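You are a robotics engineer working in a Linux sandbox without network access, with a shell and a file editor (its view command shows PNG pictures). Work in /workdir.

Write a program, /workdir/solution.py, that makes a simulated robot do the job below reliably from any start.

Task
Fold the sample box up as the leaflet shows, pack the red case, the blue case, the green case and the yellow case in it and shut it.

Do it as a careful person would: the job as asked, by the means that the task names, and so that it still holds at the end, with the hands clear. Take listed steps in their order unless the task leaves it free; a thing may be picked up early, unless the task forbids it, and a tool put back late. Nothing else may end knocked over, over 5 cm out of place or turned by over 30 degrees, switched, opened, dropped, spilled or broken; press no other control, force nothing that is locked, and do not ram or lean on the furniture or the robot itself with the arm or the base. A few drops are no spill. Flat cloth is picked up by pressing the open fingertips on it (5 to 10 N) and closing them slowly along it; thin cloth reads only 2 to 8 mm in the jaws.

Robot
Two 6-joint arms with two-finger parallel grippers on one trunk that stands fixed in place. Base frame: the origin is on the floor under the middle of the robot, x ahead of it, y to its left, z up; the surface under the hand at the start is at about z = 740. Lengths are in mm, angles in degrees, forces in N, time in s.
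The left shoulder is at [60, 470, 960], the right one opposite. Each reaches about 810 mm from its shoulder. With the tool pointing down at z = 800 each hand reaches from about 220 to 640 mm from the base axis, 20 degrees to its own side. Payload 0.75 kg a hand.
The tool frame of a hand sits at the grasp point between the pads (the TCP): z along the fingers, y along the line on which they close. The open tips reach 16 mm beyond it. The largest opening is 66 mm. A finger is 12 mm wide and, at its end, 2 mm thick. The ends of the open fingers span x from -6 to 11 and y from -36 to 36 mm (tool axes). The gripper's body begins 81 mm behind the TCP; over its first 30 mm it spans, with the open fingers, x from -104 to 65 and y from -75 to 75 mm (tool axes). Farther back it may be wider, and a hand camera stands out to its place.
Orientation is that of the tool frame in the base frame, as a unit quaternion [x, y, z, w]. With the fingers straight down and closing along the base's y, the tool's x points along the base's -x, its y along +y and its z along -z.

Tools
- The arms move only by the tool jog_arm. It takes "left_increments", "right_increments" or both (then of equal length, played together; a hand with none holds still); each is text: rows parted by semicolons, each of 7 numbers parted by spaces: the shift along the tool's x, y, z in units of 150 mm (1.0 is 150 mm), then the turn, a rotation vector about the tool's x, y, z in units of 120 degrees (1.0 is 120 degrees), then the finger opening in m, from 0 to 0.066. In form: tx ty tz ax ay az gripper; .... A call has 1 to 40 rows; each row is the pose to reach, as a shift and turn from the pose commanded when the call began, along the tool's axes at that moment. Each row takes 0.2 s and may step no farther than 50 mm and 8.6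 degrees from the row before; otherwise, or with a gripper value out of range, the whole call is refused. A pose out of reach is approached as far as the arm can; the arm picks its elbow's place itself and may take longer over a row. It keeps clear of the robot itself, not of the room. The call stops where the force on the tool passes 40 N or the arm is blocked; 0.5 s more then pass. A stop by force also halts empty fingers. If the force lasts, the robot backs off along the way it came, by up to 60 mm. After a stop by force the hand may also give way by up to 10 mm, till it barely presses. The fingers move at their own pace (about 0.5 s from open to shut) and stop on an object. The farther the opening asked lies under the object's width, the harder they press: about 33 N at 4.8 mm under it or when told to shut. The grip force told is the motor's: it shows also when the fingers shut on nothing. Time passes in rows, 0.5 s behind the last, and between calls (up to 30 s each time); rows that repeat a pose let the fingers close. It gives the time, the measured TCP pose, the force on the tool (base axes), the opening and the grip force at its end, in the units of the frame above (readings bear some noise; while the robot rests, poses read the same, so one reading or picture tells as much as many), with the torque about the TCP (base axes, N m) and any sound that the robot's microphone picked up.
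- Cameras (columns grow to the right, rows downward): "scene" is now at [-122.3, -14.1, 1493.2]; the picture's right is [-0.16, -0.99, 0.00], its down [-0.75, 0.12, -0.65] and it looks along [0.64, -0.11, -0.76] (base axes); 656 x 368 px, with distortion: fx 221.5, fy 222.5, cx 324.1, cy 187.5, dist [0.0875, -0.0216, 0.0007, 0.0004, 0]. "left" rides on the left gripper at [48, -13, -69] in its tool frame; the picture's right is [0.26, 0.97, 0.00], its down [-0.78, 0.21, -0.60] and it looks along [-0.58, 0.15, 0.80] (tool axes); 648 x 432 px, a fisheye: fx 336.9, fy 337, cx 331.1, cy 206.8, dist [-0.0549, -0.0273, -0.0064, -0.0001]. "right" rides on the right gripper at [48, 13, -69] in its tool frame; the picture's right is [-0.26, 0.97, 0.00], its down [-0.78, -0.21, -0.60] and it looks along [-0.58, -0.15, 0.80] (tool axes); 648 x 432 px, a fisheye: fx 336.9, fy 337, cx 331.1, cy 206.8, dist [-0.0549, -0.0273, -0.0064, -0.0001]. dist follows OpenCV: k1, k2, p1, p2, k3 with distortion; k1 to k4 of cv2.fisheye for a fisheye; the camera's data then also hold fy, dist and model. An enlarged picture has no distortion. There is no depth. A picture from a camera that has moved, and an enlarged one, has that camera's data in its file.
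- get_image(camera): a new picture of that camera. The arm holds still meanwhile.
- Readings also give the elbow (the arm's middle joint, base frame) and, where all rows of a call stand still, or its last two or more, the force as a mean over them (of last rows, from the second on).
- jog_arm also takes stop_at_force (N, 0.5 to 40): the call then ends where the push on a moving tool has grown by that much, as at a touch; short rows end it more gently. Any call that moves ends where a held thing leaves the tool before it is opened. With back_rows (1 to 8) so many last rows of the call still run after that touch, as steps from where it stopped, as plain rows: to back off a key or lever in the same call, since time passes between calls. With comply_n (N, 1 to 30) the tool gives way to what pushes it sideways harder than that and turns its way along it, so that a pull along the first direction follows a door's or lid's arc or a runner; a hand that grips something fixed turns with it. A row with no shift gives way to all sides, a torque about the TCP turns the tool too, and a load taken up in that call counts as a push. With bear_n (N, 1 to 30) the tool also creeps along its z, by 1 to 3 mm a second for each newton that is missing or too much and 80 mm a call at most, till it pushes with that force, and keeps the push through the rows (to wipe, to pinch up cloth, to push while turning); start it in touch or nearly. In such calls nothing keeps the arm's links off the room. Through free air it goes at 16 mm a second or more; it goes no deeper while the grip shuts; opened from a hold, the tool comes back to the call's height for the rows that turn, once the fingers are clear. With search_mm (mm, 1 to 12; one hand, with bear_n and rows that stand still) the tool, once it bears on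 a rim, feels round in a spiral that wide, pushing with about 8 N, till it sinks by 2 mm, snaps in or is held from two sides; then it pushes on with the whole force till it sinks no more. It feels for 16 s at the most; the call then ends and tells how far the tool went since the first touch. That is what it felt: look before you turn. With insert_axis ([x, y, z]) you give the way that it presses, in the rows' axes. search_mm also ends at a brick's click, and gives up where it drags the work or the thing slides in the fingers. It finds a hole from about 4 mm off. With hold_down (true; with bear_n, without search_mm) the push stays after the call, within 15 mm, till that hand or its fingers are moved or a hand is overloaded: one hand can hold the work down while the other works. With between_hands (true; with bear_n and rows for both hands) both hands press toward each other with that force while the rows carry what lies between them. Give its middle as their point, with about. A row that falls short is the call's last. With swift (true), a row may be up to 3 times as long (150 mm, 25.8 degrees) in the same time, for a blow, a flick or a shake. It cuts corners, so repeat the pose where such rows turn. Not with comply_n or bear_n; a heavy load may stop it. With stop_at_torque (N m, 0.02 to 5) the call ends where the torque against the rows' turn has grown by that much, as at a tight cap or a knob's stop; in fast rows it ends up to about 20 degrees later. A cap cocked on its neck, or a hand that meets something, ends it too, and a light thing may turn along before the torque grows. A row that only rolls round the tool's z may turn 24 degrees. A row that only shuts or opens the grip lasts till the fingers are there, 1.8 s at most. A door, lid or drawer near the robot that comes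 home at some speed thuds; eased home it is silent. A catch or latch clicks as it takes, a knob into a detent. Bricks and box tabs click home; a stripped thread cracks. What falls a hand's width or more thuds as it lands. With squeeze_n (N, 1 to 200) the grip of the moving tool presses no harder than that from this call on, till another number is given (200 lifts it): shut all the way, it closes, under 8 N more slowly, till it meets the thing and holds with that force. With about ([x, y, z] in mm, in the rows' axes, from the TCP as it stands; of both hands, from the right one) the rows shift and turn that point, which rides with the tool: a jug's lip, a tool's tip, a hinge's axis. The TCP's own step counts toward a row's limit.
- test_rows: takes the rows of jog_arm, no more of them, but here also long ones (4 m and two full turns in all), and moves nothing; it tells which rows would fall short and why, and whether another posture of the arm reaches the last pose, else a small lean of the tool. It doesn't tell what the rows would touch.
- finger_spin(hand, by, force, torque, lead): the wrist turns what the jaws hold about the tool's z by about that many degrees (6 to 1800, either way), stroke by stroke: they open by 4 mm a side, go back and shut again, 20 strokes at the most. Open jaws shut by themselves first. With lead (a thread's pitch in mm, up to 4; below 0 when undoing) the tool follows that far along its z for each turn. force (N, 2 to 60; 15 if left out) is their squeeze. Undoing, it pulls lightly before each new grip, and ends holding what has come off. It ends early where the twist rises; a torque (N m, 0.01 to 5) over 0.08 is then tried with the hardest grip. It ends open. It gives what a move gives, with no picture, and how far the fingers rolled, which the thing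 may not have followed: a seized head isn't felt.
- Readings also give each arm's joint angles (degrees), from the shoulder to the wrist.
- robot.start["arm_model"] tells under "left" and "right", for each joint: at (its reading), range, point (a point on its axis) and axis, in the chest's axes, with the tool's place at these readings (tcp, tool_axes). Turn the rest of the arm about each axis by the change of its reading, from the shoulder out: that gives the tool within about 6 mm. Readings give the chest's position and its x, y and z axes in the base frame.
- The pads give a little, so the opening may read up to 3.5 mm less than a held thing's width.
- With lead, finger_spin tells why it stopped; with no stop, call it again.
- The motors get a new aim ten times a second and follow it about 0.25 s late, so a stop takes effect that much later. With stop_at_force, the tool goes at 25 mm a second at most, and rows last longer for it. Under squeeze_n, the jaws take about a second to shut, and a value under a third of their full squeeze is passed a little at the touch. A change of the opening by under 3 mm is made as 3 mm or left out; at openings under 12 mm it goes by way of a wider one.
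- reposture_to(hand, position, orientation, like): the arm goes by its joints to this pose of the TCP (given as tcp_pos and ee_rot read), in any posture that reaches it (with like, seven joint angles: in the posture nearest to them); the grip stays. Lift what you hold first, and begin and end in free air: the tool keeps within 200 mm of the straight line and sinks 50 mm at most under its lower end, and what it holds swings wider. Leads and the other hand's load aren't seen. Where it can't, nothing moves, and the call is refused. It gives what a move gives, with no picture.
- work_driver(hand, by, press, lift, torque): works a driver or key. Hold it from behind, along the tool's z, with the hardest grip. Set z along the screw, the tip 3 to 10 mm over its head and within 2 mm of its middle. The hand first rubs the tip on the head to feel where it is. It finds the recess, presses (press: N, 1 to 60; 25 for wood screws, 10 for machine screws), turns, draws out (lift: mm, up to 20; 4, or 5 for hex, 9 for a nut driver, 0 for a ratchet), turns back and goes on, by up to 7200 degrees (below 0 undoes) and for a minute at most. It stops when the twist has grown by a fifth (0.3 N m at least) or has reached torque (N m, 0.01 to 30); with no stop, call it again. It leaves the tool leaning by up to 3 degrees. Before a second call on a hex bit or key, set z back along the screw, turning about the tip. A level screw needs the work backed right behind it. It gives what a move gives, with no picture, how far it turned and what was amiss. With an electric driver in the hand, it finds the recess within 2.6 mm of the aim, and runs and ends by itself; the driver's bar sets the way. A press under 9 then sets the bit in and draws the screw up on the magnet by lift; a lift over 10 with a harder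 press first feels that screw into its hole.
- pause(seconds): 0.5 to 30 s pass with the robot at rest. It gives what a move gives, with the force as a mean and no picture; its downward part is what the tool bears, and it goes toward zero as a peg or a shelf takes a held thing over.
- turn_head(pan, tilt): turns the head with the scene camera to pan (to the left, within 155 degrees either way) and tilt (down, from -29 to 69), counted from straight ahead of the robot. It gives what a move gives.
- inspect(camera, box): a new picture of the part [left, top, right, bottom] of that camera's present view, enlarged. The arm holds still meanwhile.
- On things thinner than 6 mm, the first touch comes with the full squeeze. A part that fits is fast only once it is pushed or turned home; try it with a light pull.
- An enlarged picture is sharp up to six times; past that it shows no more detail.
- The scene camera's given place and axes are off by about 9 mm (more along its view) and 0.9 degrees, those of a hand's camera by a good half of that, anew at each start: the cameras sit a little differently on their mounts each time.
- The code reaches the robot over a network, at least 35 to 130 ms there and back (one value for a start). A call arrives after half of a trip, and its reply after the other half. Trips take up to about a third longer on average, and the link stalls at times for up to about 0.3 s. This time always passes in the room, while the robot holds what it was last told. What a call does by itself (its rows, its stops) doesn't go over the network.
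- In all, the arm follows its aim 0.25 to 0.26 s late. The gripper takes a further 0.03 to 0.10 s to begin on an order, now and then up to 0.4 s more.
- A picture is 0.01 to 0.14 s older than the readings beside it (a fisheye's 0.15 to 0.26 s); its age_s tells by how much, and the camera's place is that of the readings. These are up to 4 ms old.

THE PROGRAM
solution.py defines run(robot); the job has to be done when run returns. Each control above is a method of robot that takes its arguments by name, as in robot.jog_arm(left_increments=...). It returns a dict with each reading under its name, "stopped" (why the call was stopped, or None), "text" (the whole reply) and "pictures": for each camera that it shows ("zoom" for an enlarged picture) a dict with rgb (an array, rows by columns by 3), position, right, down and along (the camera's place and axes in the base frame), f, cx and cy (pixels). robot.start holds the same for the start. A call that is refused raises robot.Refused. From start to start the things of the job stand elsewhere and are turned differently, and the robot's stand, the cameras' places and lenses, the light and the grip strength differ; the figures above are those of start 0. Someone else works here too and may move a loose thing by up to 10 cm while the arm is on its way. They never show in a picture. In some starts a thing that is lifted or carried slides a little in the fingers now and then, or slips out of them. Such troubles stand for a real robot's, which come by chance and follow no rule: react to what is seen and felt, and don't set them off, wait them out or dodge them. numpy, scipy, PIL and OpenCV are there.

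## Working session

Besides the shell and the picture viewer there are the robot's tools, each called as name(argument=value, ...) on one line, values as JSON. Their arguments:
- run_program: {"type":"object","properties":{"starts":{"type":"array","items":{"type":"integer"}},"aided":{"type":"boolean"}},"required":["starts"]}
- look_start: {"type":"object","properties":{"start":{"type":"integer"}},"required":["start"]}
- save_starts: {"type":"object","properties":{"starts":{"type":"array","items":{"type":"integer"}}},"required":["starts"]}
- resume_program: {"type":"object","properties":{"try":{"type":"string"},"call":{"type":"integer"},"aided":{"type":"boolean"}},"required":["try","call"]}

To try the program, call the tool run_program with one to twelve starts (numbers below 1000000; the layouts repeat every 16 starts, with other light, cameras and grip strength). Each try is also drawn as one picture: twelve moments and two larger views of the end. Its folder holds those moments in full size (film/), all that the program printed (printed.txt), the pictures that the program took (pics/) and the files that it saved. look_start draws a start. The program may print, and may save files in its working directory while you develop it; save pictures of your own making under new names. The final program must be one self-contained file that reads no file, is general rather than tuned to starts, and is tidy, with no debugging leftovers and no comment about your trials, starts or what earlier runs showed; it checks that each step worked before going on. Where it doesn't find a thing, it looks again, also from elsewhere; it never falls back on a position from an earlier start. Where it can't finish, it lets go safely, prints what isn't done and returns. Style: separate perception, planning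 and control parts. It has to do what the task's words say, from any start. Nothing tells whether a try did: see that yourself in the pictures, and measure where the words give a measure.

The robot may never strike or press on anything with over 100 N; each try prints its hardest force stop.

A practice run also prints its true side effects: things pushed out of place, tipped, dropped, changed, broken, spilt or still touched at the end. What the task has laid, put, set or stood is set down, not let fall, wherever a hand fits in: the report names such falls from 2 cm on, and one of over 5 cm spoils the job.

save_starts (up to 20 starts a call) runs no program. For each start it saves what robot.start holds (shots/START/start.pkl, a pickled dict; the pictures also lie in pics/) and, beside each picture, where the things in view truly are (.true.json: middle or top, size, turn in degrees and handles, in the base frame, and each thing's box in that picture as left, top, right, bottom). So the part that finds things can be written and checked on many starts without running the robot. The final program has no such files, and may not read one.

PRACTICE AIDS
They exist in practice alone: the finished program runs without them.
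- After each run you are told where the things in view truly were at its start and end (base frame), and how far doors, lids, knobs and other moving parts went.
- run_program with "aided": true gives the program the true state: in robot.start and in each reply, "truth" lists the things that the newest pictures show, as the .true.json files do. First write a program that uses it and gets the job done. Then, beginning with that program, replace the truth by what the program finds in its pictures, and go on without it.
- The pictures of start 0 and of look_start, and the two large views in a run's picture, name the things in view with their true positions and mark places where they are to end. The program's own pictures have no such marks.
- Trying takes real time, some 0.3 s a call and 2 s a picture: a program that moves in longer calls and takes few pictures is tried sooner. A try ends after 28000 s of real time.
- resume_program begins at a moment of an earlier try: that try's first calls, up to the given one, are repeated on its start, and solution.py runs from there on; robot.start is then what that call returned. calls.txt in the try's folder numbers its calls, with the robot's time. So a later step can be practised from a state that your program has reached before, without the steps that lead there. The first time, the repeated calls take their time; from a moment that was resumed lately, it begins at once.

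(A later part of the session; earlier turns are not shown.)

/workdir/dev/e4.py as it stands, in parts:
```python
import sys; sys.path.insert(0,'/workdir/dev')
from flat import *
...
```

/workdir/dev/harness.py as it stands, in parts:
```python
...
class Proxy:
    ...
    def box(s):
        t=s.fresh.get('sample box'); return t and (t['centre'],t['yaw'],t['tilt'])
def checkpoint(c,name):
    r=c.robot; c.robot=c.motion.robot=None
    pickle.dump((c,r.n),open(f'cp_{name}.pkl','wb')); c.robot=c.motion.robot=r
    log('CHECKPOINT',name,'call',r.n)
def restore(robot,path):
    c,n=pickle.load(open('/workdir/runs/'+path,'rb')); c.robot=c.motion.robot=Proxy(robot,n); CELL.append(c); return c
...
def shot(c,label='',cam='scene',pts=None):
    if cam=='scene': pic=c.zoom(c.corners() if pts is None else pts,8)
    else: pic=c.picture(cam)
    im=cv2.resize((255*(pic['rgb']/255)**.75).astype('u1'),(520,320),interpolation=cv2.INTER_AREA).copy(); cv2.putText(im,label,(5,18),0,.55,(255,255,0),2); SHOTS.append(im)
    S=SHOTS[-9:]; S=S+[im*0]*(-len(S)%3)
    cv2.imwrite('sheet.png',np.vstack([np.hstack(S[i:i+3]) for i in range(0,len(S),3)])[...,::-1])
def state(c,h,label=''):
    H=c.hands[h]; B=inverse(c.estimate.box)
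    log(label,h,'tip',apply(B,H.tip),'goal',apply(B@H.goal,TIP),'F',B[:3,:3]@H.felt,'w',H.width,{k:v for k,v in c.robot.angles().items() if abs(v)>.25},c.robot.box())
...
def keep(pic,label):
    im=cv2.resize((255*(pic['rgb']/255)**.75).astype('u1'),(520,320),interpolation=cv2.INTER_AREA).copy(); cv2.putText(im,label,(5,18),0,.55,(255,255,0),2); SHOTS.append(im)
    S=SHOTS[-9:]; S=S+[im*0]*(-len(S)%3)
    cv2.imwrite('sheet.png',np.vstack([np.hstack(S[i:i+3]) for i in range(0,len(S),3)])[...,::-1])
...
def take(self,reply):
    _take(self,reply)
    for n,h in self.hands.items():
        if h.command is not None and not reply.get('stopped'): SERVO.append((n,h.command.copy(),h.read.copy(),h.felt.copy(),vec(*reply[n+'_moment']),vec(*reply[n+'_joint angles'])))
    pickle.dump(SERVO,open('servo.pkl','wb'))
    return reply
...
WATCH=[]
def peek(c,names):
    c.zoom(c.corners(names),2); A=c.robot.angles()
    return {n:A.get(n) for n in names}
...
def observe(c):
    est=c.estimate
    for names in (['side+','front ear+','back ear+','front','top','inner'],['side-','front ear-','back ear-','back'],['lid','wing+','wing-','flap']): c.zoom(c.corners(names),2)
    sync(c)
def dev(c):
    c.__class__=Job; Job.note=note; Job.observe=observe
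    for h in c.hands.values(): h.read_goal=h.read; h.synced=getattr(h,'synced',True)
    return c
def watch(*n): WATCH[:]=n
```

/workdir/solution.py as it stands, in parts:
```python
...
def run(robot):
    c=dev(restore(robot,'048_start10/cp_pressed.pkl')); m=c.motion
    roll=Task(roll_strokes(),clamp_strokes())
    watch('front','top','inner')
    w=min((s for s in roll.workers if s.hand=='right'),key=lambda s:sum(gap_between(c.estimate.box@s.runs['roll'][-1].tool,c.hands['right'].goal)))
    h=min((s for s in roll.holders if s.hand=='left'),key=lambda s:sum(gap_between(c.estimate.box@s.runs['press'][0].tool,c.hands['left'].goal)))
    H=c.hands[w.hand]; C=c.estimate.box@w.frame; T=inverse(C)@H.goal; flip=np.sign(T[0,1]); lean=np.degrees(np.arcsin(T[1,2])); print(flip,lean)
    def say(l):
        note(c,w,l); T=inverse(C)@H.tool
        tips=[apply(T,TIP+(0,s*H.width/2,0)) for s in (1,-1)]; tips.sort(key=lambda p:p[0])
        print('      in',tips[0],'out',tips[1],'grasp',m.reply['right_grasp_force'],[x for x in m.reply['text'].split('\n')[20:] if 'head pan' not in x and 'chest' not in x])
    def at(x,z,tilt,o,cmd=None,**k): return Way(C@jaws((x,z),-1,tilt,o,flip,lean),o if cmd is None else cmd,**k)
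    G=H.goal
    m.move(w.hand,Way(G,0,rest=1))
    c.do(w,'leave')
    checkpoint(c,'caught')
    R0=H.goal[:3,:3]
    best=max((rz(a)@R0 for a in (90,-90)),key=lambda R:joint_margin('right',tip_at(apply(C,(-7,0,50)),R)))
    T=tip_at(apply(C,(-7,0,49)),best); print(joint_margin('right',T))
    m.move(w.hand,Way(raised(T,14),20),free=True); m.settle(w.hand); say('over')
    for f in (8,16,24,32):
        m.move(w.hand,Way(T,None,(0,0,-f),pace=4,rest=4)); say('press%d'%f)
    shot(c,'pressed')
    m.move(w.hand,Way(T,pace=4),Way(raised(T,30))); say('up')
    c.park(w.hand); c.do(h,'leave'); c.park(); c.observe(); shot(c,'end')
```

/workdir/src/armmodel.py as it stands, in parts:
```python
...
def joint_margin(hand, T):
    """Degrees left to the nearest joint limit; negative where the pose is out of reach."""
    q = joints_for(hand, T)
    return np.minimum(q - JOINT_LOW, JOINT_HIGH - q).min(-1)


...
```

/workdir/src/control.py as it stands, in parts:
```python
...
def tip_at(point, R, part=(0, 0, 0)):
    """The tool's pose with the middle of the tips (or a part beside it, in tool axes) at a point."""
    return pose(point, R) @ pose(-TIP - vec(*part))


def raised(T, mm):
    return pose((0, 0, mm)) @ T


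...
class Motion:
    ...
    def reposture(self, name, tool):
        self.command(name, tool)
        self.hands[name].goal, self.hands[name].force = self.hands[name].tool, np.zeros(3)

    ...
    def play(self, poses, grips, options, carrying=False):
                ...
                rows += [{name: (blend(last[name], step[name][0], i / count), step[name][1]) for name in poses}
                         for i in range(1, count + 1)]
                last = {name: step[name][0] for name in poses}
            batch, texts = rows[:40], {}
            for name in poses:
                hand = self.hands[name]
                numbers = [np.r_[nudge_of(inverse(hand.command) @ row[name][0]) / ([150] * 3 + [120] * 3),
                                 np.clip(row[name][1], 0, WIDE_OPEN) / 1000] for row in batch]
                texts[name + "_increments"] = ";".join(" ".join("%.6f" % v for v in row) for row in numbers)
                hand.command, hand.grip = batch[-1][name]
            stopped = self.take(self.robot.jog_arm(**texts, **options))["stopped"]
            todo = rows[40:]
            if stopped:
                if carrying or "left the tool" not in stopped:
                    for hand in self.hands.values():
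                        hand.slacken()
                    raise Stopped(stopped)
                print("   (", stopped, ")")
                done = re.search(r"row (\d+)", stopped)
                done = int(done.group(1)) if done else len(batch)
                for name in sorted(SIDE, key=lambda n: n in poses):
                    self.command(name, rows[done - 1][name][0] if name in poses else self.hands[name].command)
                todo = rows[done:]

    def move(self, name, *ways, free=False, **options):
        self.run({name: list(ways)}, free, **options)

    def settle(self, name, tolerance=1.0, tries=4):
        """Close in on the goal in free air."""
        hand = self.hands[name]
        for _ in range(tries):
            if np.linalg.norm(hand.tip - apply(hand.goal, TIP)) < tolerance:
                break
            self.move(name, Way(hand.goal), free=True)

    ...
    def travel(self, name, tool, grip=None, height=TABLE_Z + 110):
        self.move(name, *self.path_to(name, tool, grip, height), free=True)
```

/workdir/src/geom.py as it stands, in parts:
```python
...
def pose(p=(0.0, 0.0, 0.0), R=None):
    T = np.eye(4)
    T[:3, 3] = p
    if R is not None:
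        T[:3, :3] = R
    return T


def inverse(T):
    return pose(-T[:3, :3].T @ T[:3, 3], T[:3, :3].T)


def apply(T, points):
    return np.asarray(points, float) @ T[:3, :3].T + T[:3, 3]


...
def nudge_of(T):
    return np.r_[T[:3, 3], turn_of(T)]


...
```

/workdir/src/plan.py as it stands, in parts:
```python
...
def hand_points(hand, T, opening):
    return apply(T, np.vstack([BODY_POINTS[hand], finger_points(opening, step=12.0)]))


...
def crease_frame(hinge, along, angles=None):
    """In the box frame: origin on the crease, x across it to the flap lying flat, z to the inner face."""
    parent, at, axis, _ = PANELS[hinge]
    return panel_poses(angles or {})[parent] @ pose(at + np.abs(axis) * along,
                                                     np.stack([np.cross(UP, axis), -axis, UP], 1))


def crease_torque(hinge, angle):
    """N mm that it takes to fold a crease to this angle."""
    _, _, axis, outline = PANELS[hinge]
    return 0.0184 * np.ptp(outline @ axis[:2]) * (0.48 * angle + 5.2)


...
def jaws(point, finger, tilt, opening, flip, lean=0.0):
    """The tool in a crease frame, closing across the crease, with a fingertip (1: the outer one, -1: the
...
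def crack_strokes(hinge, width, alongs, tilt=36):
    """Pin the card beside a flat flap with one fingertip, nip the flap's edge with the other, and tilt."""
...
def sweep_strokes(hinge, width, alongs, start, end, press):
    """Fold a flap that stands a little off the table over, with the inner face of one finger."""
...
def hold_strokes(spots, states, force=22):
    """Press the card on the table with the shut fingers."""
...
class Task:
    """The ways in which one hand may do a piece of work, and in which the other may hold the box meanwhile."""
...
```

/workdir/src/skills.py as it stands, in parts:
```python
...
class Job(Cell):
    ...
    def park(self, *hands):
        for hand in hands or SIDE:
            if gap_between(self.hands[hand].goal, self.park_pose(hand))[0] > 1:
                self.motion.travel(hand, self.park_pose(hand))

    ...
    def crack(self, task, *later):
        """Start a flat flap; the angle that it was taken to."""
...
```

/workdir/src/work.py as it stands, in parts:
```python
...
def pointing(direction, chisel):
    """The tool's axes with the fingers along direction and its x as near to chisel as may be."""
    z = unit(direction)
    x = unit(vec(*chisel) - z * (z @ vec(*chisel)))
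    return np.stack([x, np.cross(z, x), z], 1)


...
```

```bash
cd /workdir; python - <<'E'
s=open('solution.py').read()
a=s.index("    G=H.goal")
s=s[:a]+'''    G=H.goal
    m.move(w.hand,Way(G,0,(0,0,-10),rest=1))
    c.do(h,'leave'); say('unclamped')
    mine=cKDTree(hand_points('right',inverse(c.estimate.box)@G,9))
    opts=[]
    for u,ln,fl,tip in itertools.product((-75,-60,60,75),(15,25,35,45),(1,-1),(0,-20,20)):
        z=ry(np.sign(u)*ln)@rx(tip)@vec(0,0,-1); R=pointing(z,(0,fl,0))
        T=tip_at((u,-70,49+abs(R[2,0])*0),R)
        d=mine.query(hand_points('left',T,0))[0].min(); mg=joint_margin('left',c.estimate.box@T)
        if mg>3: opts.append((min(d,35)+min(mg,10)-ln/10-abs(tip)/4,u,ln,fl,tip,d,mg,T))
    opts.sort(key=lambda o:-o[0]); [print(*o[:-1]) for o in opts[:5]]
    T=c.estimate.box@opts[0][-1]
    m.travel('left',raised(T,12),0); m.settle('left'); state(c,'left','over')
    checkpoint(c,'over')
    for f in (8,16,24,32):
        m.move('left',Way(T,None,(0,0,-f),pace=4,rest=4)); print(m.reply['text'].split('\\n')[20:]); state(c,'left','press'); say('press%d'%f)
    shot(c,'pressed')
    checkpoint(c,'pressed')
    c.do(w,'leave'); c.park('right')
    m.move('left',Way(T,pace=4),Way(raised(T,30))); say('up')
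    c.park(); c.observe(); shot(c,'end')
'''
open('solution.py','w').write(s)
E
```

```text
(no output)
```

resume_program(try="048_start10", call=380, aided=true)

```text
start 10: the program ran to its end; ended at 569 s after 29 calls; force stops 0; side effects: none; picture: runs/050_start10/film.png
truly, at the start (base frame, mm): sample box middle [357.0, -25.0, 741.0], turned -8.0 degrees; red case middle [339.0, -344.0, 749.0], turned -161.0 degrees; sample box inside top [357.0, -24.0, 743.0], turned -8.0 degrees; blue case middle [377.0, -268.0, 749.0], turned 156.0 degrees; green case middle [276.0, 315.0, 749.0], turned 180.0 degrees; yellow case middle [474.0, 343.0, 749.0], turned -114.0 degrees; sample box inner wall middle [337.0, -174.0, 741.0], turned to 0.0 degrees (shut 90.0, open 0.0); sample box wall top middle [340.0, -149.0, 741.0], turned to -0.0 degrees (shut 90.0, open 0.0); sample box front wall middle [343.0, -124.0, 741.0], turned to -0.0 degrees (shut 90.0, open 0.0); sample box right front ear middle [456.0, -141.0, 741.0], turned to -0.0 degrees (shut 90.0, open 0.0); sample box lid middle [383.0, 166.0, 741.0], turned to 0.0 degrees (shut 90.0, open 0.0); sample box left front ear middle [230.0, -111.0, 741.0], turned to -0.0 degrees (shut 90.0, open 0.0); sample box right side middle [470.0, -41.0, 741.0], turned to 0.0 degrees (shut 90.0, open 0.0); sample box lid flap middle [395.0, 255.0, 741.0], turned to 0.0 degrees (shut 90.0, open 0.0); sample box left lid wing middle [280.0, 183.0, 741.0], turned to 0.0 degrees (shut 90.0, open 0.0); sample box back wall middle [370.0, 73.0, 741.0], turned to -0.0 degrees (shut 90.0, open 0.0)
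truly, at the end (base frame, mm): sample box middle [371.0, 2.0, 741.0], turned -15.0 degrees; red case middle [339.0, -344.0, 749.0], turned -161.0 degrees; sample box inside top [372.0, 4.0, 743.0], turned -15.0 degrees; blue case middle [377.0, -268.0, 749.0], turned 156.0 degrees; green case middle [276.0, 315.0, 749.0], turned 180.0 degrees; yellow case middle [474.0, 343.0, 749.0], turned -114.0 degrees; sample box wall top middle [353.0, -69.0, 788.0], turned to 70.0 degrees (shut 90.0, open 0.0); sample box inner wall middle [354.0, -65.0, 767.0], turned to 108.1 degrees (shut 90.0, open 0.0); sample box front wall middle [352.0, -72.0, 764.0], turned to 89.7 degrees (shut 90.0, open 0.0); sample box left front ear middle [292.0, -53.0, 763.0], turned to 89.6 degrees (shut 90.0, open 0.0); sample box right side middle [460.0, -21.0, 764.0], turned to 88.3 degrees (shut 90.0, open 0.0); sample box left side middle [283.0, 25.0, 764.0], turned to 91.5 degrees (shut 90.0, open 0.0); sample box right back ear middle [456.0, 60.0, 765.0], turned to 79.8 degrees (shut 90.0, open 0.0); sample box left back ear middle [327.0, 94.0, 763.0], turned to 80.2 degrees (shut 90.0, open 0.0); sample box back wall middle [396.0, 98.0, 742.0], turned to 0.1 degrees (shut 90.0, open 0.0); sample box lid middle [420.0, 189.0, 742.0], turned to -0.1 degrees (shut 90.0, open 0.0)
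truly, parts that move: sample box inner wall turns from 90 (shut) to 0 (open) degrees: 0 at the start, 0 to 110 on the way, 108.1 at the end; sample box wall top turns from 90 (shut) to 0 (open) degrees: -0 at the start, -0 to 70.9 on the way, 70 at the end; sample box front wall turns from 90 (shut) to 0 (open) degrees: -0 at the start, -0 to 90.4 on the way, 89.7 at the end; sample box right front ear turns from 90 (shut) to 0 (open) degrees: -0 at the start, -0 to -0 on the way, -0 at the end; sample box lid turns from 90 (shut) to 0 (open) degrees: 0 at the start, -0.2 to 0 on the way, -0.1 at the end; sample box left front ear turns from 90 (shut) to 0 (open) degrees: -0 at the start, -0 to 89.8 on the way, 89.6 at the end; sample box right side turns from 90 (shut) to 0 (open) degrees: 0 at the start, 0 to 88.3 on the way, 88.3 at the end; sample box lid flap turns from 90 (shut) to 0 (open) degrees: 0 at the start, 0 to 0 on the way, 0 at the end
```

```bash
cd /workdir; d=$(ls -d runs/*/ | tail -1); cat ${d}out.txt; cp ${d}sheet.png s.png
```

```text
-1.0 -0.0
   l leave tip [ 2.7 -0.1 54.5] off [ 0.8 -0.1  0.6] F [-1.4  0.1 -1.4] w 20.2 {'front': 90.0, 'top': 70.7, 'inner': 109.4} [371.0, 3.0, 741.0]
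   r unclamped tip [-4.7  0.1 13.4] off [-1.9  0.1  2.1] F [-1.3 -1.5  8.3] w 8.6 {'front': 90.0, 'top': 70.7, 'inner': 109.4} [371.0, 3.0, 741.0]
      in [-9.   0.1 13.1] out [-0.4  0.  13.7] grasp 27.9 []
30.6 -75 45 1 0 25.1 22.58
28.78 -75 45 -1 0 24.44 8.83
25.07 -75 45 1 20 26.2 8.37
25.04 -75 35 1 0 18.54 23.48
22.36 -75 45 1 -20 21.86 16.46
over left tip [-84.  -20.7 109.7] goal [-75. -70.  61.] F [-1.9  1.5 -0.2] w 0.0 {'inner': 109.5, 'front': 90.4, 'top': 70.6, 'front ear-': 89.8, 'side-': 91.7, 'side+': 88.3, 'back ear+': 79.9} ([371.0, 2.0, 741.0], -15.0, 0)
CHECKPOINT over call 389
['chest axes: [[1.0, 0.0, 0.0001], [0.0, 1.0, -0.0001], [-0.0001, 0.0001, 1.0]]', 'head pan, tilt: [0.0, 55.0]']
press left tip [-83.9 -20.8 109.7] goal [-75. -70.  49.] F [-0.7  1.8  0.2] w 0.0 {'inner': 109.5, 'front': 90.4, 'top': 70.6, 'front ear-': 89.8, 'side-': 91.7, 'side+': 88.3, 'back ear+': 79.9} ([371.0, 2.0, 741.0], -15.0, 0)
   r press8 tip [-4.6  0.1 13.4] off [-1.8  0.1  2.1] F [-1.9 -1.1 11. ] w 8.4 {'front': 90.4, 'top': 70.6, 'inner': 109.5} [371.0, 2.0, 741.0]
      in [-8.8  0.1 13.1] out [-0.4  0.1 13.7] grasp 27.4 []
['chest axes: [[1.0, 0.0, 0.0001], [0.0, 1.0, -0.0001], [-0.0001, 0.0001, 1.0]]', 'head pan, tilt: [0.0, 55.0]']
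press left tip [-83.9 -20.8 109.5] goal [-75. -70.  49.] F [-1.6  1.2  0.1] w 0.0 {'inner': 109.5, 'front': 90.4, 'top': 70.6, 'front ear-': 89.8, 'side-': 91.7, 'side+': 88.3, 'back ear+': 79.9} ([371.0, 2.0, 741.0], -15.0, 0)
   r press16 tip [-4.6  0.1 13.4] off [-1.8  0.1  2.1] F [-0.5 -0.7  9.8] w 8.4 {'front': 90.4, 'top': 70.6, 'inner': 109.5} [371.0, 2.0, 741.0]
      in [-8.8  0.1 13.1] out [-0.4  0.1 13.7] grasp 27.6 []
['chest axes: [[1.0, 0.0, 0.0001], [0.0, 1.0, -0.0001], [-0.0001, 0.0001, 1.0]]', 'head pan, tilt: [0.0, 55.0]']
press left tip [-83.9 -20.9 109.5] goal [-75. -70.  49.] F [-0.8  1.9  0.3] w 0.0 {'inner': 109.5, 'front': 90.4, 'top': 70.7, 'front ear-': 89.8, 'side-': 91.7, 'side+': 88.3, 'back ear+': 79.8} ([371.0, 2.0, 741.0], -15.0, 0)
   r press24 tip [-4.6  0.1 13.4] off [-1.8  0.1  2.1] F [-1.2 -1.2 10. ] w 8.4 {'front': 90.4, 'top': 70.7, 'inner': 109.5} [371.0, 2.0, 741.0]
      in [-8.8  0.1 13.1] out [-0.4  0.1 13.7] grasp 27.7 []
['chest axes: [[1.0, 0.0, 0.0001], [0.0, 1.0, -0.0001], [-0.0001, 0.0001, 1.0]]', 'head pan, tilt: [0.0, 55.0]']
press left tip [-84.  -21.1 109.5] goal [-75. -70.  49.] F [-0.5  1.1  1.3] w 0.0 {'inner': 109.4, 'front': 90.4, 'top': 70.7, 'front ear-': 89.8, 'side-': 91.7, 'side+': 88.3, 'back ear+': 79.8} ([371.0, 2.0, 741.0], -15.0, 0)
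   r press32 tip [-4.6  0.1 13.4] off [-1.8  0.1  2.1] F [-1.7 -2.2  9.7] w 8.4 {'front': 90.4, 'top': 70.7, 'inner': 109.4} [371.0, 2.0, 741.0]
      in [-8.8  0.1 13.1] out [-0.4  0.1 13.7] grasp 27.2 []
CHECKPOINT pressed call 398
   r leave tip [-3.8  1.3 60.2] off [-0.6  1.3  0.2] F [-0.3  0.7 -1.4] w 39.6 {'front': 89.7, 'top': 70.0, 'inner': 108.1} [371.0, 2.0, 741.0]
   r up tip [-3.   1.2 65.2] off [-336.2  -31.6 -137.4] F [ 0.9  0.1 -1.1] w 39.6 {'front': 89.7, 'top': 70.0, 'inner': 108.1} [371.0, 2.0, 741.0]
      in [-22.8   1.1  65.2] out [16.8  1.2 65.2] grasp 0.1 []
sync  88 234 [374.7   3.4 -14.3] ([371.0, 2.0, 741.0], -15.0, 0) front:90 top:70 inner:108 side+:88 fe+:80 be+:80 side-:92 fe-:90 be-:80
CHECKPOINT end call 409
```

```bash
cd /workdir; d=$(ls -d runs/*/ | tail -1); ls $d; tail -32 ${d}calls.txt | cut -c1-260
```

```text
calls.txt
cp_end.pkl
cp_over.pkl
cp_pressed.pkl
film
film.png
out.txt
pics
printed.txt
servo.pkl
sheet.png
solution.py
378 545.0 s get_image
379 545.1 s inspect
380 545.2 s inspect
381 546.3 s jog_arm
382 548.3 s jog_arm
383 548.4 s inspect
384 548.5 s inspect
385 553.5 s jog_arm
386 554.3 s jog_arm
387 555.0 s jog_arm
388 555.8 s jog_arm
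389 556.6 s jog_arm
390 557.4 s jog_arm
391 557.5 s inspect
392 558.3 s jog_arm
393 558.3 s inspect
394 559.1 s jog_arm
395 559.2 s inspect
396 560.3 s jog_arm
397 560.3 s inspect
398 560.4 s inspect
399 562.4 s jog_arm
400 562.5 s inspect
401 563.3 s jog_arm
402 564.5 s jog_arm
403 564.6 s inspect
404 568.2 s jog_arm
405 568.2 s inspect
406 568.3 s inspect
407 568.4 s inspect
408 568.5 s inspect
409 568.6 s inspect
```

View /workdir/runs/050_start10/film.png

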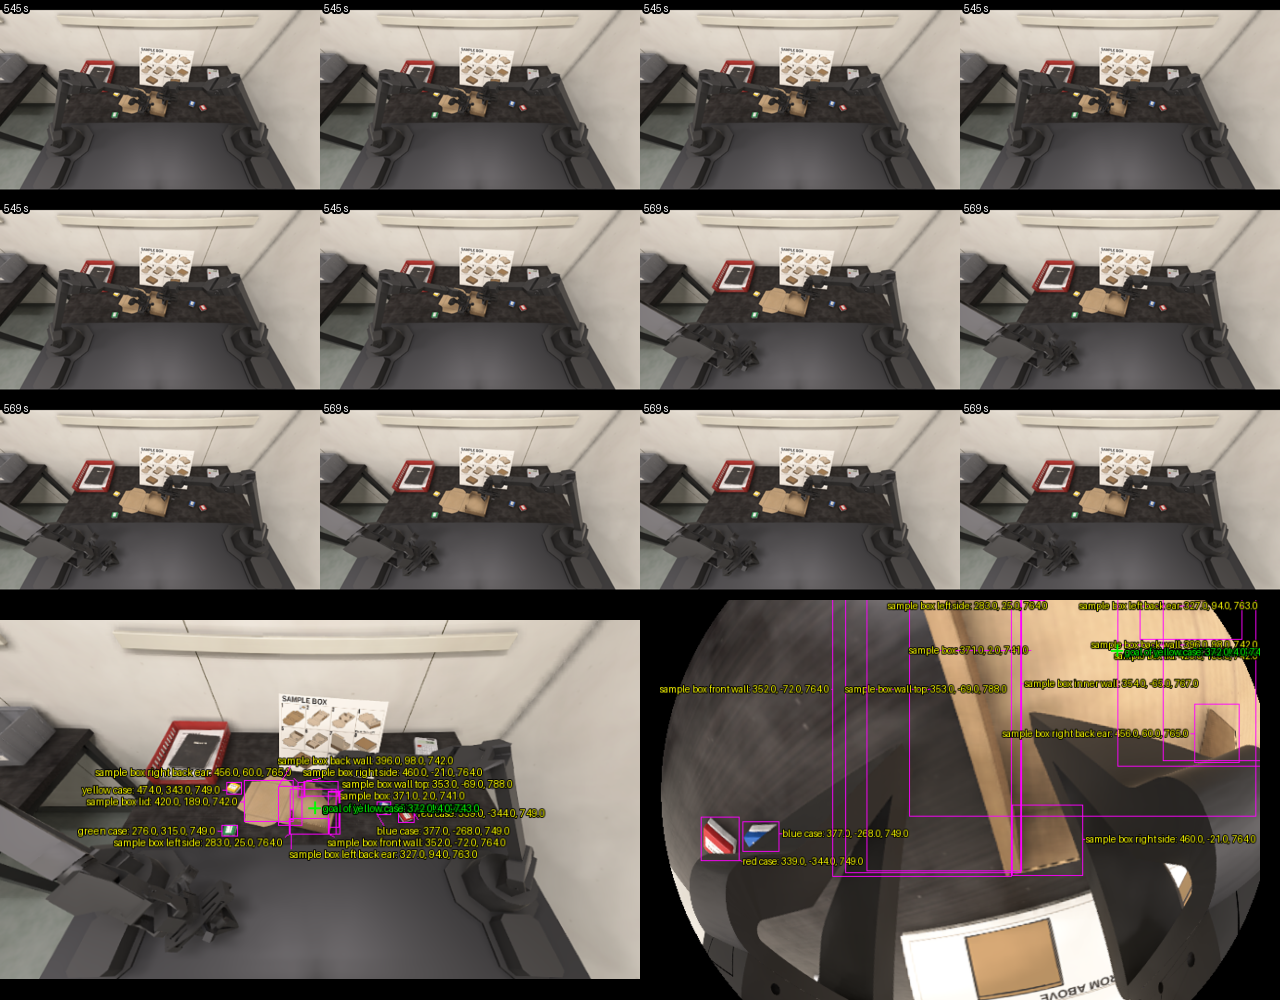

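```bash
cd /workdir; cat > solution.py <<'E'
import sys; sys.path.insert(0,'/workdir/dev')
from harness import *
@guarded
def run(robot):
    c=dev(restore(robot,'050_start10/cp_pressed.pkl')); m=c.motion
    watch('front','top','inner')
    H=c.hands['right']; L=c.hands['left']
    for n in SIDE:
        T=c.hands[n].read; D=nudge_of(inverse(T)@pose(c.estimate.box[:3,:3]@(0,-10*SIDE[n],0))@T)/([150]*3+[120]*3)
        print(n,c.robot.test_rows(**{n+'_increments':' '.join('%.4f'%v for v in D)+' 0.0'})['text'])
    T=L.read; D=nudge_of(inverse(T)@pose(c.estimate.box[:3,:3]@(0,-10,0))@T)/([150]*3+[120]*3)
    r=m.take(c.robot.jog_arm(left_increments=' '.join('%.4f'%v for v in D)+' 0.0')); print(r['text'][:400],r['stopped'],list(r))
    m.reposture('left',raised(pose(c.estimate.box[:3,:3]@(0,70,0))@L.read,20)); c.park('left')
    C=c.estimate.box@crease_frame('front',0)
    m.move('right',Way(H.goal,40,rest=1),Way(raised(H.goal,50),pace=12)); state(c,'right'); print(peek(c,WATCH))
    R0=H.goal[:3,:3]
    best=max((rz(a)@R0 for a in (90,-90)),key=lambda R:joint_margin('right',tip_at(apply(C,(-7,0,50)),R)))
    T=tip_at(apply(C,(-7,0,49)),best)
    m.move('right',Way(raised(T,14),20),free=True); m.settle('right'); state(c,'right'); print(peek(c,WATCH))
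    checkpoint(c,'over')
    for f in (8,16,24,32):
        m.move('right',Way(T,None,(0,0,-f),pace=4,rest=4)); print([x for x in m.reply['text'].split('\n') if ':' not in x or 'soun' in x]); print(peek(c,WATCH)); state(c,'right')
    shot(c,'pressed')
    m.move('right',Way(T,pace=4),Way(raised(T,30)))
    c.park(); c.observe(); shot(c,'end')
E
```

```text
(no output)
```

resume_program(try="050_start10", call=398, aided=true)

```text
start 10: the program ran to its end; ended at 585 s after 26 calls; force stops 0; side effects: none; picture: runs/051_start10/film.png
truly, at the start (base frame, mm): sample box middle [357.0, -25.0, 741.0], turned -8.0 degrees; red case middle [339.0, -344.0, 749.0], turned -161.0 degrees; sample box inside top [357.0, -24.0, 743.0], turned -8.0 degrees; blue case middle [377.0, -268.0, 749.0], turned 156.0 degrees; green case middle [276.0, 315.0, 749.0], turned 180.0 degrees; yellow case middle [474.0, 343.0, 749.0], turned -114.0 degrees; sample box inner wall middle [337.0, -174.0, 741.0], turned to 0.0 degrees (shut 90.0, open 0.0); sample box wall top middle [340.0, -149.0, 741.0], turned to -0.0 degrees (shut 90.0, open 0.0); sample box front wall middle [343.0, -124.0, 741.0], turned to -0.0 degrees (shut 90.0, open 0.0); sample box right front ear middle [456.0, -141.0, 741.0], turned to -0.0 degrees (shut 90.0, open 0.0); sample box lid middle [383.0, 166.0, 741.0], turned to 0.0 degrees (shut 90.0, open 0.0); sample box left front ear middle [230.0, -111.0, 741.0], turned to -0.0 degrees (shut 90.0, open 0.0); sample box right side middle [470.0, -41.0, 741.0], turned to 0.0 degrees (shut 90.0, open 0.0); sample box lid flap middle [395.0, 255.0, 741.0], turned to 0.0 degrees (shut 90.0, open 0.0); sample box left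 lid wing middle [280.0, 183.0, 741.0], turned to 0.0 degrees (shut 90.0, open 0.0); sample box back wall middle [370.0, 73.0, 741.0], turned to -0.0 degrees (shut 90.0, open 0.0)
truly, at the end (base frame, mm): sample box middle [371.0, 2.0, 741.0], turned -15.0 degrees; red case middle [339.0, -344.0, 749.0], turned -161.0 degrees; sample box inside top [372.0, 4.0, 743.0], turned -15.0 degrees; blue case middle [377.0, -268.0, 749.0], turned 156.0 degrees; green case middle [276.0, 315.0, 749.0], turned 180.0 degrees; yellow case middle [474.0, 343.0, 749.0], turned -114.0 degrees; sample box left lid wing middle [320.0, 218.0, 742.0], turned to 0.1 degrees (shut 90.0, open 0.0); sample box lid flap middle [443.0, 276.0, 742.0], turned to 0.0 degrees (shut 90.0, open 0.0); sample box lid middle [420.0, 189.0, 742.0], turned to -0.1 degrees (shut 90.0, open 0.0); sample box left back ear middle [326.0, 94.0, 765.0], turned to 80.2 degrees (shut 90.0, open 0.0); sample box wall top middle [352.0, -69.0, 788.0], turned to 70.2 degrees (shut 90.0, open 0.0); sample box back wall middle [396.0, 98.0, 742.0], turned to 0.1 degrees (shut 90.0, open 0.0); sample box front wall middle [352.0, -72.0, 764.0], turned to 89.6 degrees (shut 90.0, open 0.0); sample box right lid wing middle [522.0, 165.0, 742.0], turned to 0.2 degrees (shut 90.0, open 0.0); sample box inner wall middle [354.0, -65.0, 767.0], turned to 107.4 degrees (shut 90.0, open 0.0); sample box left front ear middle [291.0, -53.0, 765.0], turned to 89.6 degrees (shut 90.0, open 0.0)
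truly, parts that move: sample box inner wall turns from 90 (shut) to 0 (open) degrees: 0 at the start, 0 to 110 on the way, 107.4 at the end; sample box wall top turns from 90 (shut) to 0 (open) degrees: -0 at the start, -0 to 70.9 on the way, 70.2 at the end; sample box front wall turns from 90 (shut) to 0 (open) degrees: -0 at the start, -0 to 90.4 on the way, 89.6 at the end; sample box right front ear turns from 90 (shut) to 0 (open) degrees: -0 at the start, -0 to -0 on the way, -0 at the end; sample box lid turns from 90 (shut) to 0 (open) degrees: 0 at the start, -0.2 to 0 on the way, -0.1 at the end; sample box left front ear turns from 90 (shut) to 0 (open) degrees: -0 at the start, -0 to 89.6 on the way, 89.6 at the end; sample box right side turns from 90 (shut) to 0 (open) degrees: 0 at the start, 0 to 88.4 on the way, 88.3 at the end; sample box lid flap turns from 90 (shut) to 0 (open) degrees: 0 at the start, 0 to 0 on the way, 0 at the end
```

```bash
cd /workdir; d=$(ls -d runs/*/ | tail -1); cat ${d}out.txt; cp ${d}sheet.png s.png
```

```text
left left hand would fall short: row 1 (row 1: the arm would meet the other arm; short by 10.0 mm and 0.0 degrees; no clear posture reaches the last pose from here; it does with the tool turned by [-13.0, 5.0, -5.0] degrees about the base axes)
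right right hand would fall short: row 1 (row 1: the arm would meet the other arm; short by 10.0 mm and 0.0 degrees; no clear posture reaches the last pose from here; it does with the tool turned by [4.0, 14.0, -2.0] degrees about the base axes)
time_s: 561.4
left_tcp_pos: [280.6, -0.5, 867.5]
left_ee_rot: [0.18, 0.968, 0.022, 0.174]
left_contact_force: [-0.5, 1.7, -0.5]
left_moment: [-0.03, 0.01, 0.03]
left_grip_width: 0.0
left_grasp_force: 0.1
left_joint angles: [72.0, 33.8, 0.0, 80.1, -21.7, 60.4, 60.8]
left_elbow: [127.0, 264.1, 1176.2]
left hand out of reach, approached as far as the arm can: row 1 (row 1: the arm would meet the othe None ['stopped', 'text', 'time_s', 'left_tcp_pos', 'left_ee_rot', 'left_contact_force', 'left_moment', 'left_grip_width', 'left_grasp_force', 'left_joint angles', 'left_elbow', 'left hand out of reach, approached as far as the arm can', 'right_tcp_pos', 'right_ee_rot', 'right_contact_force', 'right_moment', 'right_grip_width', 'right_grasp_force', 'right_joint angles', 'right_elbow', "left joints allow a turn about the tool's z of", 'chest position', 'chest axes', 'head pan, tilt', 'truth', 'pictures']
     cmd left None 562.5 [ 1.9 -2.7 -0.8] [ 7.4 -0.1 12.8 -1.1  1.1  0.2]
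 right tip [  0.8 -74.2  63.4] goal [  0.  -73.8  62.7] F [ 0.2  0.3 -0.7] w 39.6 {'top': 70.0, 'inner': 108.2, 'front': 89.7, 'side+': 88.4, 'side-': 91.5, 'back ear+': 79.8, 'back ear-': 80.2} ([371.0, 2.0, 741.0], -15.0, 0)
{'front': 89.7, 'top': 70.0, 'inner': 108.2}
 right tip [ -0.2 -69.8  64.2] goal [  0.  -69.6  64.4] F [ 0.4 -0.5 -1.2] w 19.6 {'top': 70.0, 'inner': 108.2, 'front': 89.7, 'front ear-': 89.6, 'side-': 91.5, 'side+': 88.4, 'back ear+': 79.8} ([371.0, 2.0, 741.0], -15.0, 0)
{'front': 89.7, 'top': 70.0, 'inner': 108.2}
CHECKPOINT over call 408
[]
{'front': 89.8, 'top': 70.0, 'inner': 108.1}
 right tip [ -1.7 -72.6  49.9] goal [  0.  -69.6  50.4] F [-1.  -3.2 10.8] w 19.6 {'top': 70.0, 'inner': 108.1, 'front': 89.8, 'front ear-': 89.6, 'side-': 88.3, 'side+': 88.3, 'back ear+': 79.8} ([371.0, 2.0, 741.0], -15.0, 0)
[]
{'front': 89.8, 'top': 70.1, 'inner': 107.9}
 right tip [ -1.5 -72.6  49.9] goal [  0.  -69.6  50.4] F [-0.4 -3.6 18.1] w 19.6 {'top': 70.1, 'inner': 107.9, 'front': 89.8, 'front ear-': 89.6, 'side-': 88.3, 'side+': 88.3, 'back ear+': 79.8} ([371.0, 2.0, 741.0], -15.0, 0)
[]
{'front': 89.8, 'top': 70.2, 'inner': 107.6}
 right tip [ -1.5 -72.6  49.9] goal [  0.  -69.6  50.4] F [-1.  -2.  24.1] w 19.6 {'top': 70.2, 'inner': 107.6, 'front': 89.8, 'front ear-': 89.6, 'side-': 88.3, 'side+': 88.3, 'back ear+': 79.8} ([371.0, 2.0, 741.0], -15.0, 0)
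[]
{'front': 89.7, 'top': 70.5, 'inner': 107.2}
 right tip [ -1.5 -72.7  49.9] goal [  0.  -69.6  50.4] F [ 0.2 -2.  28.1] w 19.2 {'top': 70.5, 'inner': 107.2, 'front': 89.7, 'front ear-': 89.6, 'side-': 88.3, 'side+': 88.3, 'back ear+': 79.8} ([371.0, 2.0, 741.0], -15.0, 0)
sync  119 263 [374.7   3.6 -14.5] ([371.0, 2.0, 741.0], -15.0, 0) front:90 top:70 inner:107 side+:88 fe+:80 be+:80 side-:88 fe-:90 be-:80
CHECKPOINT end call 424
```

```bash
cd /workdir; cat > solution.py <<'E'
import sys; sys.path.insert(0,'/workdir/dev')
from harness import *
@guarded
def run(robot):
    c=dev(restore(robot,'051_start10/cp_over.pkl')); m=c.motion
    watch('front','top','inner')
    H=c.hands['right']
    C=c.estimate.box@crease_frame('front',0)
    def at(x,z,tilt,o,cmd=None,**k): return Way(C@jaws((x,z),-1,tilt,o,-1,0),o if cmd is None else cmd,**k)
    def say(l):
        A=peek(c,WATCH); f,t,i=[A[k] for k in WATCH]
        v=-76.6-45*cos(f)-6.7*cos(f+t)-45.9*cos(f+t+i); z=1.4+45*sin(f)+6.7*sin(f+t)+45.9*sin(f+t+i)
        print(l,apply(inverse(C),H.tip),'F',C[:3,:3].T@H.felt,'w',H.width,m.reply['right_grasp_force'],A,'tab',v,z,[x for x in m.reply if x[:5] not in('left_','right','chest','stopp','text','time_','head ','truth','pictu')])
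    m.move('right',at(-17,62,0,26),at(-17,12,0,26),free=True); m.settle('right'); say('down')
    checkpoint(c,'down')
    G=H.goal
    for f in (4,6,7.5,10,13):
        m.move('right',Way(G,0,rest=8),squeeze_n=f); say('sq%g'%f)
    for f in (10,20,30):
        m.move('right',Way(G,0,(0,0,-f),rest=4)); say('press%g'%f)
    for box in ([200,0,420,150],):
        keep(c.robot.inspect(camera='right',box=box)['pictures']['zoom'],'z')
E
```

```text
(no output)
```

resume_program(try="051_start10", call=408, aided=true)

```text
start 10: the program ran to its end; ended at 598 s after 23 calls; force stops 0; side effects: flat box front is still touched; flat box inner is still touched; picture: runs/052_start10/film.png
truly, at the start (base frame, mm): sample box middle [357.0, -25.0, 741.0], turned -8.0 degrees; red case middle [339.0, -344.0, 749.0], turned -161.0 degrees; sample box inside top [357.0, -24.0, 743.0], turned -8.0 degrees; blue case middle [377.0, -268.0, 749.0], turned 156.0 degrees; green case middle [276.0, 315.0, 749.0], turned 180.0 degrees; yellow case middle [474.0, 343.0, 749.0], turned -114.0 degrees; sample box inner wall middle [337.0, -174.0, 741.0], turned to 0.0 degrees (shut 90.0, open 0.0); sample box wall top middle [340.0, -149.0, 741.0], turned to -0.0 degrees (shut 90.0, open 0.0); sample box front wall middle [343.0, -124.0, 741.0], turned to -0.0 degrees (shut 90.0, open 0.0); sample box right front ear middle [456.0, -141.0, 741.0], turned to -0.0 degrees (shut 90.0, open 0.0); sample box lid middle [383.0, 166.0, 741.0], turned to 0.0 degrees (shut 90.0, open 0.0); sample box left front ear middle [230.0, -111.0, 741.0], turned to -0.0 degrees (shut 90.0, open 0.0); sample box right side middle [470.0, -41.0, 741.0], turned to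 0.0 degrees (shut 90.0, open 0.0); sample box lid flap middle [395.0, 255.0, 741.0], turned to 0.0 degrees (shut 90.0, open 0.0); sample box left lid wing middle [280.0, 183.0, 741.0], turned to 0.0 degrees (shut 90.0, open 0.0); sample box back wall middle [370.0, 73.0, 741.0], turned to -0.0 degrees (shut 90.0, open 0.0)
truly, at the end (base frame, mm): sample box middle [372.0, 1.0, 742.0], turned -16.0 degrees; red case middle [339.0, -344.0, 749.0], turned -161.0 degrees; sample box inside top [373.0, 2.0, 743.0], turned -16.0 degrees; blue case middle [377.0, -268.0, 749.0], turned 156.0 degrees; green case middle [276.0, 315.0, 749.0], turned 180.0 degrees; yellow case middle [474.0, 343.0, 749.0], turned -114.0 degrees; sample box front wall middle [352.0, -73.0, 764.0], turned to 89.6 degrees (shut 90.0, open 0.0); sample box inner wall middle [353.0, -67.0, 765.0], turned to 100.3 degrees (shut 90.0, open 0.0); sample box wall top middle [352.0, -70.0, 787.0], turned to 80.2 degrees (shut 90.0, open 0.0); sample box right side middle [461.0, -24.0, 765.0], turned to 88.7 degrees (shut 90.0, open 0.0); sample box left side middle [285.0, 25.0, 765.0], turned to 91.2 degrees (shut 90.0, open 0.0); sample box right back ear middle [458.0, 58.0, 765.0], turned to 79.8 degrees (shut 90.0, open 0.0); sample box left back ear middle [330.0, 93.0, 764.0], turned to 80.2 degrees (shut 90.0, open 0.0); sample box back wall middle [399.0, 96.0, 742.0], turned to -0.6 degrees (shut 90.0, open 0.0); sample box lid middle [424.0, 187.0, 742.0], turned to 0.1 degrees (shut 90.0, open 0.0); sample box left lid wing middle [325.0, 218.0, 742.0], turned to 0.1 degrees (shut 90.0, open 0.0)
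truly, parts that move: sample box inner wall turns from 90 (shut) to 0 (open) degrees: 0 at the start, 0 to 109.4 on the way, 100.3 at the end; sample box wall top turns from 90 (shut) to 0 (open) degrees: -0 at the start, -0 to 80.2 on the way, 80.2 at the end; sample box front wall turns from 90 (shut) to 0 (open) degrees: -0 at the start, -0 to 90.4 on the way, 89.6 at the end; sample box right front ear turns from 90 (shut) to 0 (open) degrees: -0 at the start, -0 to -0 on the way, -0 at the end; sample box lid turns from 90 (shut) to 0 (open) degrees: 0 at the start, -0.1 to 0.2 on the way, 0.1 at the end; sample box left front ear turns from 90 (shut) to 0 (open) degrees: -0 at the start, -0 to 89.6 on the way, 89.6 at the end; sample box right side turns from 90 (shut) to 0 (open) degrees: 0 at the start, 0 to 88.7 on the way, 88.7 at the end; sample box lid flap turns from 90 (shut) to 0 (open) degrees: 0 at the start, 0 to 0 on the way, 0 at the end
```

```bash
cd /workdir; d=$(ls -d runs/*/ | tail -1); cat ${d}out.txt; cp ${d}sheet.png s.png
```

```text
down [-3.9  1.2 11.2] F [-2.5  1.  -1.7] w 25.6 0.2 {'front': 89.7, 'top': 70.0, 'inner': 108.2} tab -68.87 2.85 []
CHECKPOINT down call 414
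sq4 [-4.9 -0.4 13. ] F [ 0.4 -0.6  0.1] w 10.2 3.8 {'front': 89.8, 'top': 69.7, 'inner': 108.2} tab -68.64 2.88 []
sq6 [-4.6 -0.2 12.7] F [ 1.9 -1.6  0.7] w 8.6 13.4 {'front': 89.9, 'top': 71.3, 'inner': 108.8} tab -70.34 2.66 []
sq7.5 [-5.1  0.3 12.7] F [-0.5 -1.1  6.8] w 8.6 13.7 {'front': 89.9, 'top': 71.4, 'inner': 108.7} tab -70.33 2.65 []
sq10 [-5.2  0.3 12.6] F [ 0.5 -1.9  8. ] w 8.6 14.2 {'front': 89.9, 'top': 71.8, 'inner': 108.4} tab -70.4 2.6 []
sq13 [-4.5  0.7 12.7] F [-1.7  0.1  0.1] w 8.6 13.7 {'front': 89.9, 'top': 72.0, 'inner': 108.1} tab -70.31 2.58 []
press10 [-3.7  0.8 12.7] F [-1.1 -0.   8.3] w 8.6 13.7 {'front': 89.9, 'top': 72.4, 'inner': 107.8} tab -70.38 2.54 []
press20 [-3.5  0.9 11.9] F [-2.   0.5 16.4] w 8.6 14.5 {'front': 89.6, 'top': 79.3, 'inner': 101.1} tab -70.34 1.79 []
press30 [-3.1  0.5  7.3] F [-6.8  2.  15.9] w 8.6 14.7 {'front': 89.6, 'top': 80.2, 'inner': 100.3} tab -70.4 1.69 ['heard']
CHECKPOINT end call 431
```

```bash
cd /workdir; python - <<'E'
s=open('solution.py').read()
a=s.index("    m.move('right',at(-17,62")
s=s[:a].replace("051_start10/cp_over","052_start10/cp_end")+'''    print(m.reply.get('heard'))
    G=H.goal
    m.move('right',Way(G,0,rest=1),Way(G,30,rest=2),Way(raised(G,50),pace=12),squeeze_n=200); say('left')
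    m.take(c.robot.pause(seconds=10)); say('later')
    R0=H.goal[:3,:3]
    best=max((rz(a)@R0 for a in (90,-90)),key=lambda R:joint_margin('right',tip_at(apply(C,(-7,0,50)),R)))
    T=tip_at(apply(C,(-7,0,48)),best)
    m.move('right',Way(raised(T,14),20),free=True); m.settle('right')
    for f in (8,16,24,32):
        m.move('right',Way(T,None,(0,0,-f),pace=4,rest=4)); say('ridge%d'%f); print(m.reply.get('heard'))
    m.move('right',Way(T,pace=4),Way(raised(T,30))); say('up')
    m.take(c.robot.pause(seconds=20)); say('later')
    c.park(); c.observe(); shot(c,'end')
'''
open('solution.py','w').write(s)
E
```

```text
(no output)
```

resume_program(try="052_start10", call=431, aided=true)

```text
start 10: the program ran to its end; ended at 651 s after 27 calls; force stops 0; side effects: none; picture: runs/053_start10/film.png
truly, at the start (base frame, mm): sample box middle [357.0, -25.0, 741.0], turned -8.0 degrees; red case middle [339.0, -344.0, 749.0], turned -161.0 degrees; sample box inside top [357.0, -24.0, 743.0], turned -8.0 degrees; blue case middle [377.0, -268.0, 749.0], turned 156.0 degrees; green case middle [276.0, 315.0, 749.0], turned 180.0 degrees; yellow case middle [474.0, 343.0, 749.0], turned -114.0 degrees; sample box inner wall middle [337.0, -174.0, 741.0], turned to 0.0 degrees (shut 90.0, open 0.0); sample box wall top middle [340.0, -149.0, 741.0], turned to -0.0 degrees (shut 90.0, open 0.0); sample box front wall middle [343.0, -124.0, 741.0], turned to -0.0 degrees (shut 90.0, open 0.0); sample box right front ear middle [456.0, -141.0, 741.0], turned to -0.0 degrees (shut 90.0, open 0.0); sample box lid middle [383.0, 166.0, 741.0], turned to 0.0 degrees (shut 90.0, open 0.0); sample box left front ear middle [230.0, -111.0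, 741.0], turned to -0.0 degrees (shut 90.0, open 0.0); sample box right side middle [470.0, -41.0, 741.0], turned to 0.0 degrees (shut 90.0, open 0.0); sample box lid flap middle [395.0, 255.0, 741.0], turned to 0.0 degrees (shut 90.0, open 0.0); sample box left lid wing middle [280.0, 183.0, 741.0], turned to 0.0 degrees (shut 90.0, open 0.0); sample box back wall middle [370.0, 73.0, 741.0], turned to -0.0 degrees (shut 90.0, open 0.0)
truly, at the end (base frame, mm): sample box middle [372.0, 0.0, 742.0], turned -16.0 degrees; red case middle [339.0, -344.0, 749.0], turned -161.0 degrees; sample box inside top [372.0, 1.0, 743.0], turned -16.0 degrees; blue case middle [377.0, -268.0, 749.0], turned 156.0 degrees; green case middle [276.0, 315.0, 749.0], turned 180.0 degrees; yellow case middle [474.0, 343.0, 749.0], turned -114.0 degrees; sample box left lid wing middle [324.0, 216.0, 742.0], turned to 0.1 degrees (shut 90.0, open 0.0); sample box lid flap middle [448.0, 272.0, 742.0], turned to 0.0 degrees (shut 90.0, open 0.0); sample box lid middle [424.0, 186.0, 741.0], turned to 0.0 degrees (shut 90.0, open 0.0); sample box left back ear middle [329.0, 92.0, 763.0], turned to 80.2 degrees (shut 90.0, open 0.0); sample box wall top middle [352.0, -71.0, 787.0], turned to 88.8 degrees (shut 90.0, open 0.0); sample box front wall middle [351.0, -75.0, 764.0], turned to 89.3 degrees (shut 90.0, open 0.0); sample box back wall middle [398.0, 95.0, 742.0], turned to -0.0 degrees (shut 90.0, open 0.0); sample box inner wall middle [353.0, -68.0, 765.0], turned to 90.3 degrees (shut 90.0, open 0.0); sample box right lid wing middle [525.0, 160.0, 742.0], turned to 0.2 degrees (shut 90.0, open 0.0); sample box left front ear middle [292.0, -54.0, 763.0], turned to 89.6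 degrees (shut 90.0, open 0.0)
truly, parts that move: sample box inner wall turns from 90 (shut) to 0 (open) degrees: 0 at the start, 0 to 108.8 on the way, 90.3 at the end; sample box wall top turns from 90 (shut) to 0 (open) degrees: -0 at the start, -0 to 88.8 on the way, 88.8 at the end; sample box front wall turns from 90 (shut) to 0 (open) degrees: -0 at the start, -0 to 90.6 on the way, 89.3 at the end; sample box right front ear turns from 90 (shut) to 0 (open) degrees: -0 at the start, -0 to -0 on the way, -0 at the end; sample box lid turns from 90 (shut) to 0 (open) degrees: 0 at the start, -0.1 to 0.2 on the way, 0 at the end; sample box left front ear turns from 90 (shut) to 0 (open) degrees: -0 at the start, -0 to 90 on the way, 89.6 at the end; sample box right side turns from 90 (shut) to 0 (open) degrees: 0 at the start, 0 to 89.1 on the way, 89.1 at the end; sample box lid flap turns from 90 (shut) to 0 (open) degrees: 0 at the start, 0 to 0 on the way, 0 at the end
```

```bash
cd /workdir; d=$(ls -d runs/*/ | tail -1); cat ${d}out.txt; cp ${d}sheet.png s.png
```

```text
click, click
left [-4.7 -0.8 61.7] F [-0.9 -0.  -1.8] w 29.6 0.0 {'front': 89.5, 'top': 79.7, 'inner': 99.2} tab -69.13 1.77 []
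later [-6.7 -0.5 64.9] F [-1.7  0.5 -0.6] w 29.6 0.1 {'front': 89.5, 'top': 79.7, 'inner': 99.2} tab -69.13 1.77 []
ridge8 [-4.  -0.1 47.2] F [ 1.9 -1.8  7.8] w 20.4 0.1 {'front': 89.9, 'top': 79.7, 'inner': 99.2} tab -69.13 1.72 []
None
ridge16 [-4.5  0.1 47.1] F [ 1.4 -0.7 13.2] w 20.4 0.1 {'front': 90.6, 'top': 79.8, 'inner': 99.2} tab -69.2 1.62 []
None
ridge24 [-4.8  0.2 46.1] F [-0.8 -0.5 17.9] w 20.4 0.0 {'front': 90.5, 'top': 87.4, 'inner': 91.7} tab -69.19 0.74 []
None
ridge32 [-4.5  0.2 46.1] F [ 1.  -0.5 25.6] w 20.6 0.2 {'front': 90.2, 'top': 88.7, 'inner': 90.3} tab -69.1 0.63 []
None
up [-7.1  0.5 77.8] F [-0.1  0.5 -1.2] w 20.6 0.0 {'front': 89.3, 'top': 88.8, 'inner': 90.3} tab -69.17 0.74 []
later [-9.3  2.6 83.2] F [-0.3  0.2 -0.7] w 20.6 0.0 {'front': 89.3, 'top': 88.8, 'inner': 90.3} tab -69.17 0.74 []
sync  140 264 [375.5   0.8 -15.4] ([372.0, 0.0, 742.0], -16.0, 0) front:89 top:89 inner:90 side+:89 fe+:80 be+:80 side-:91 fe-:90 be-:80
CHECKPOINT end call 458
```

```bash
cd /workdir; python - <<'E'
s=open('src/control.py').read()
s=s.replace('''            stopped = self.take(self.robot.jog_arm(**texts, **options))["stopped"]
''','''            stopped = self.take(self.robot.jog_arm(**texts, **options))["stopped"]
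            if "out of reach" in self.reply["text"]:
                stopped = "a pose was out of reach"
                print([l for l in self.reply["text"].split("\\n") if "out of reach" in l])
''')
open('src/control.py','w').write(s)
s=open('src/plan.py').read()
s=s.replace('''    return 0.0184 * np.ptp(outline @ axis[:2]) * (0.48 * angle + 5.2)''','''    return 1.1 * np.ptp(outline @ axis[:2]) * min(angle / 10, 1)''')
open('src/plan.py','w').write(s)
E
cat > solution.py <<'E'
import sys; sys.path.insert(0,'/workdir/dev')
from harness import *
@guarded
def run(robot):
    c=dev(restore(robot,'053_start10/cp_end.pkl')); m=c.motion
    for (name,width,alongs),press in zip((('wing+',37.5,(205,185,225)),('wing-',37.5,(205,185,225)),('flap',36,(0,-45,45))),(15,25,30)):
        watch(name,'lid','back')
        st={**c.estimate.angles,name:135}
        fold=Task(sweep_strokes(name,width,alongs,20,150,press),hold_strokes([(0,190),(0,150),(0,230),(40,150),(-40,150),(0,100)],[st]))
        c.crack(Task(crack_strokes(name,width,alongs)),fold)
        c.fold(fold,dwell=6); shot(c,name)
        checkpoint(c,name)
E
```

```text
(no output)
```

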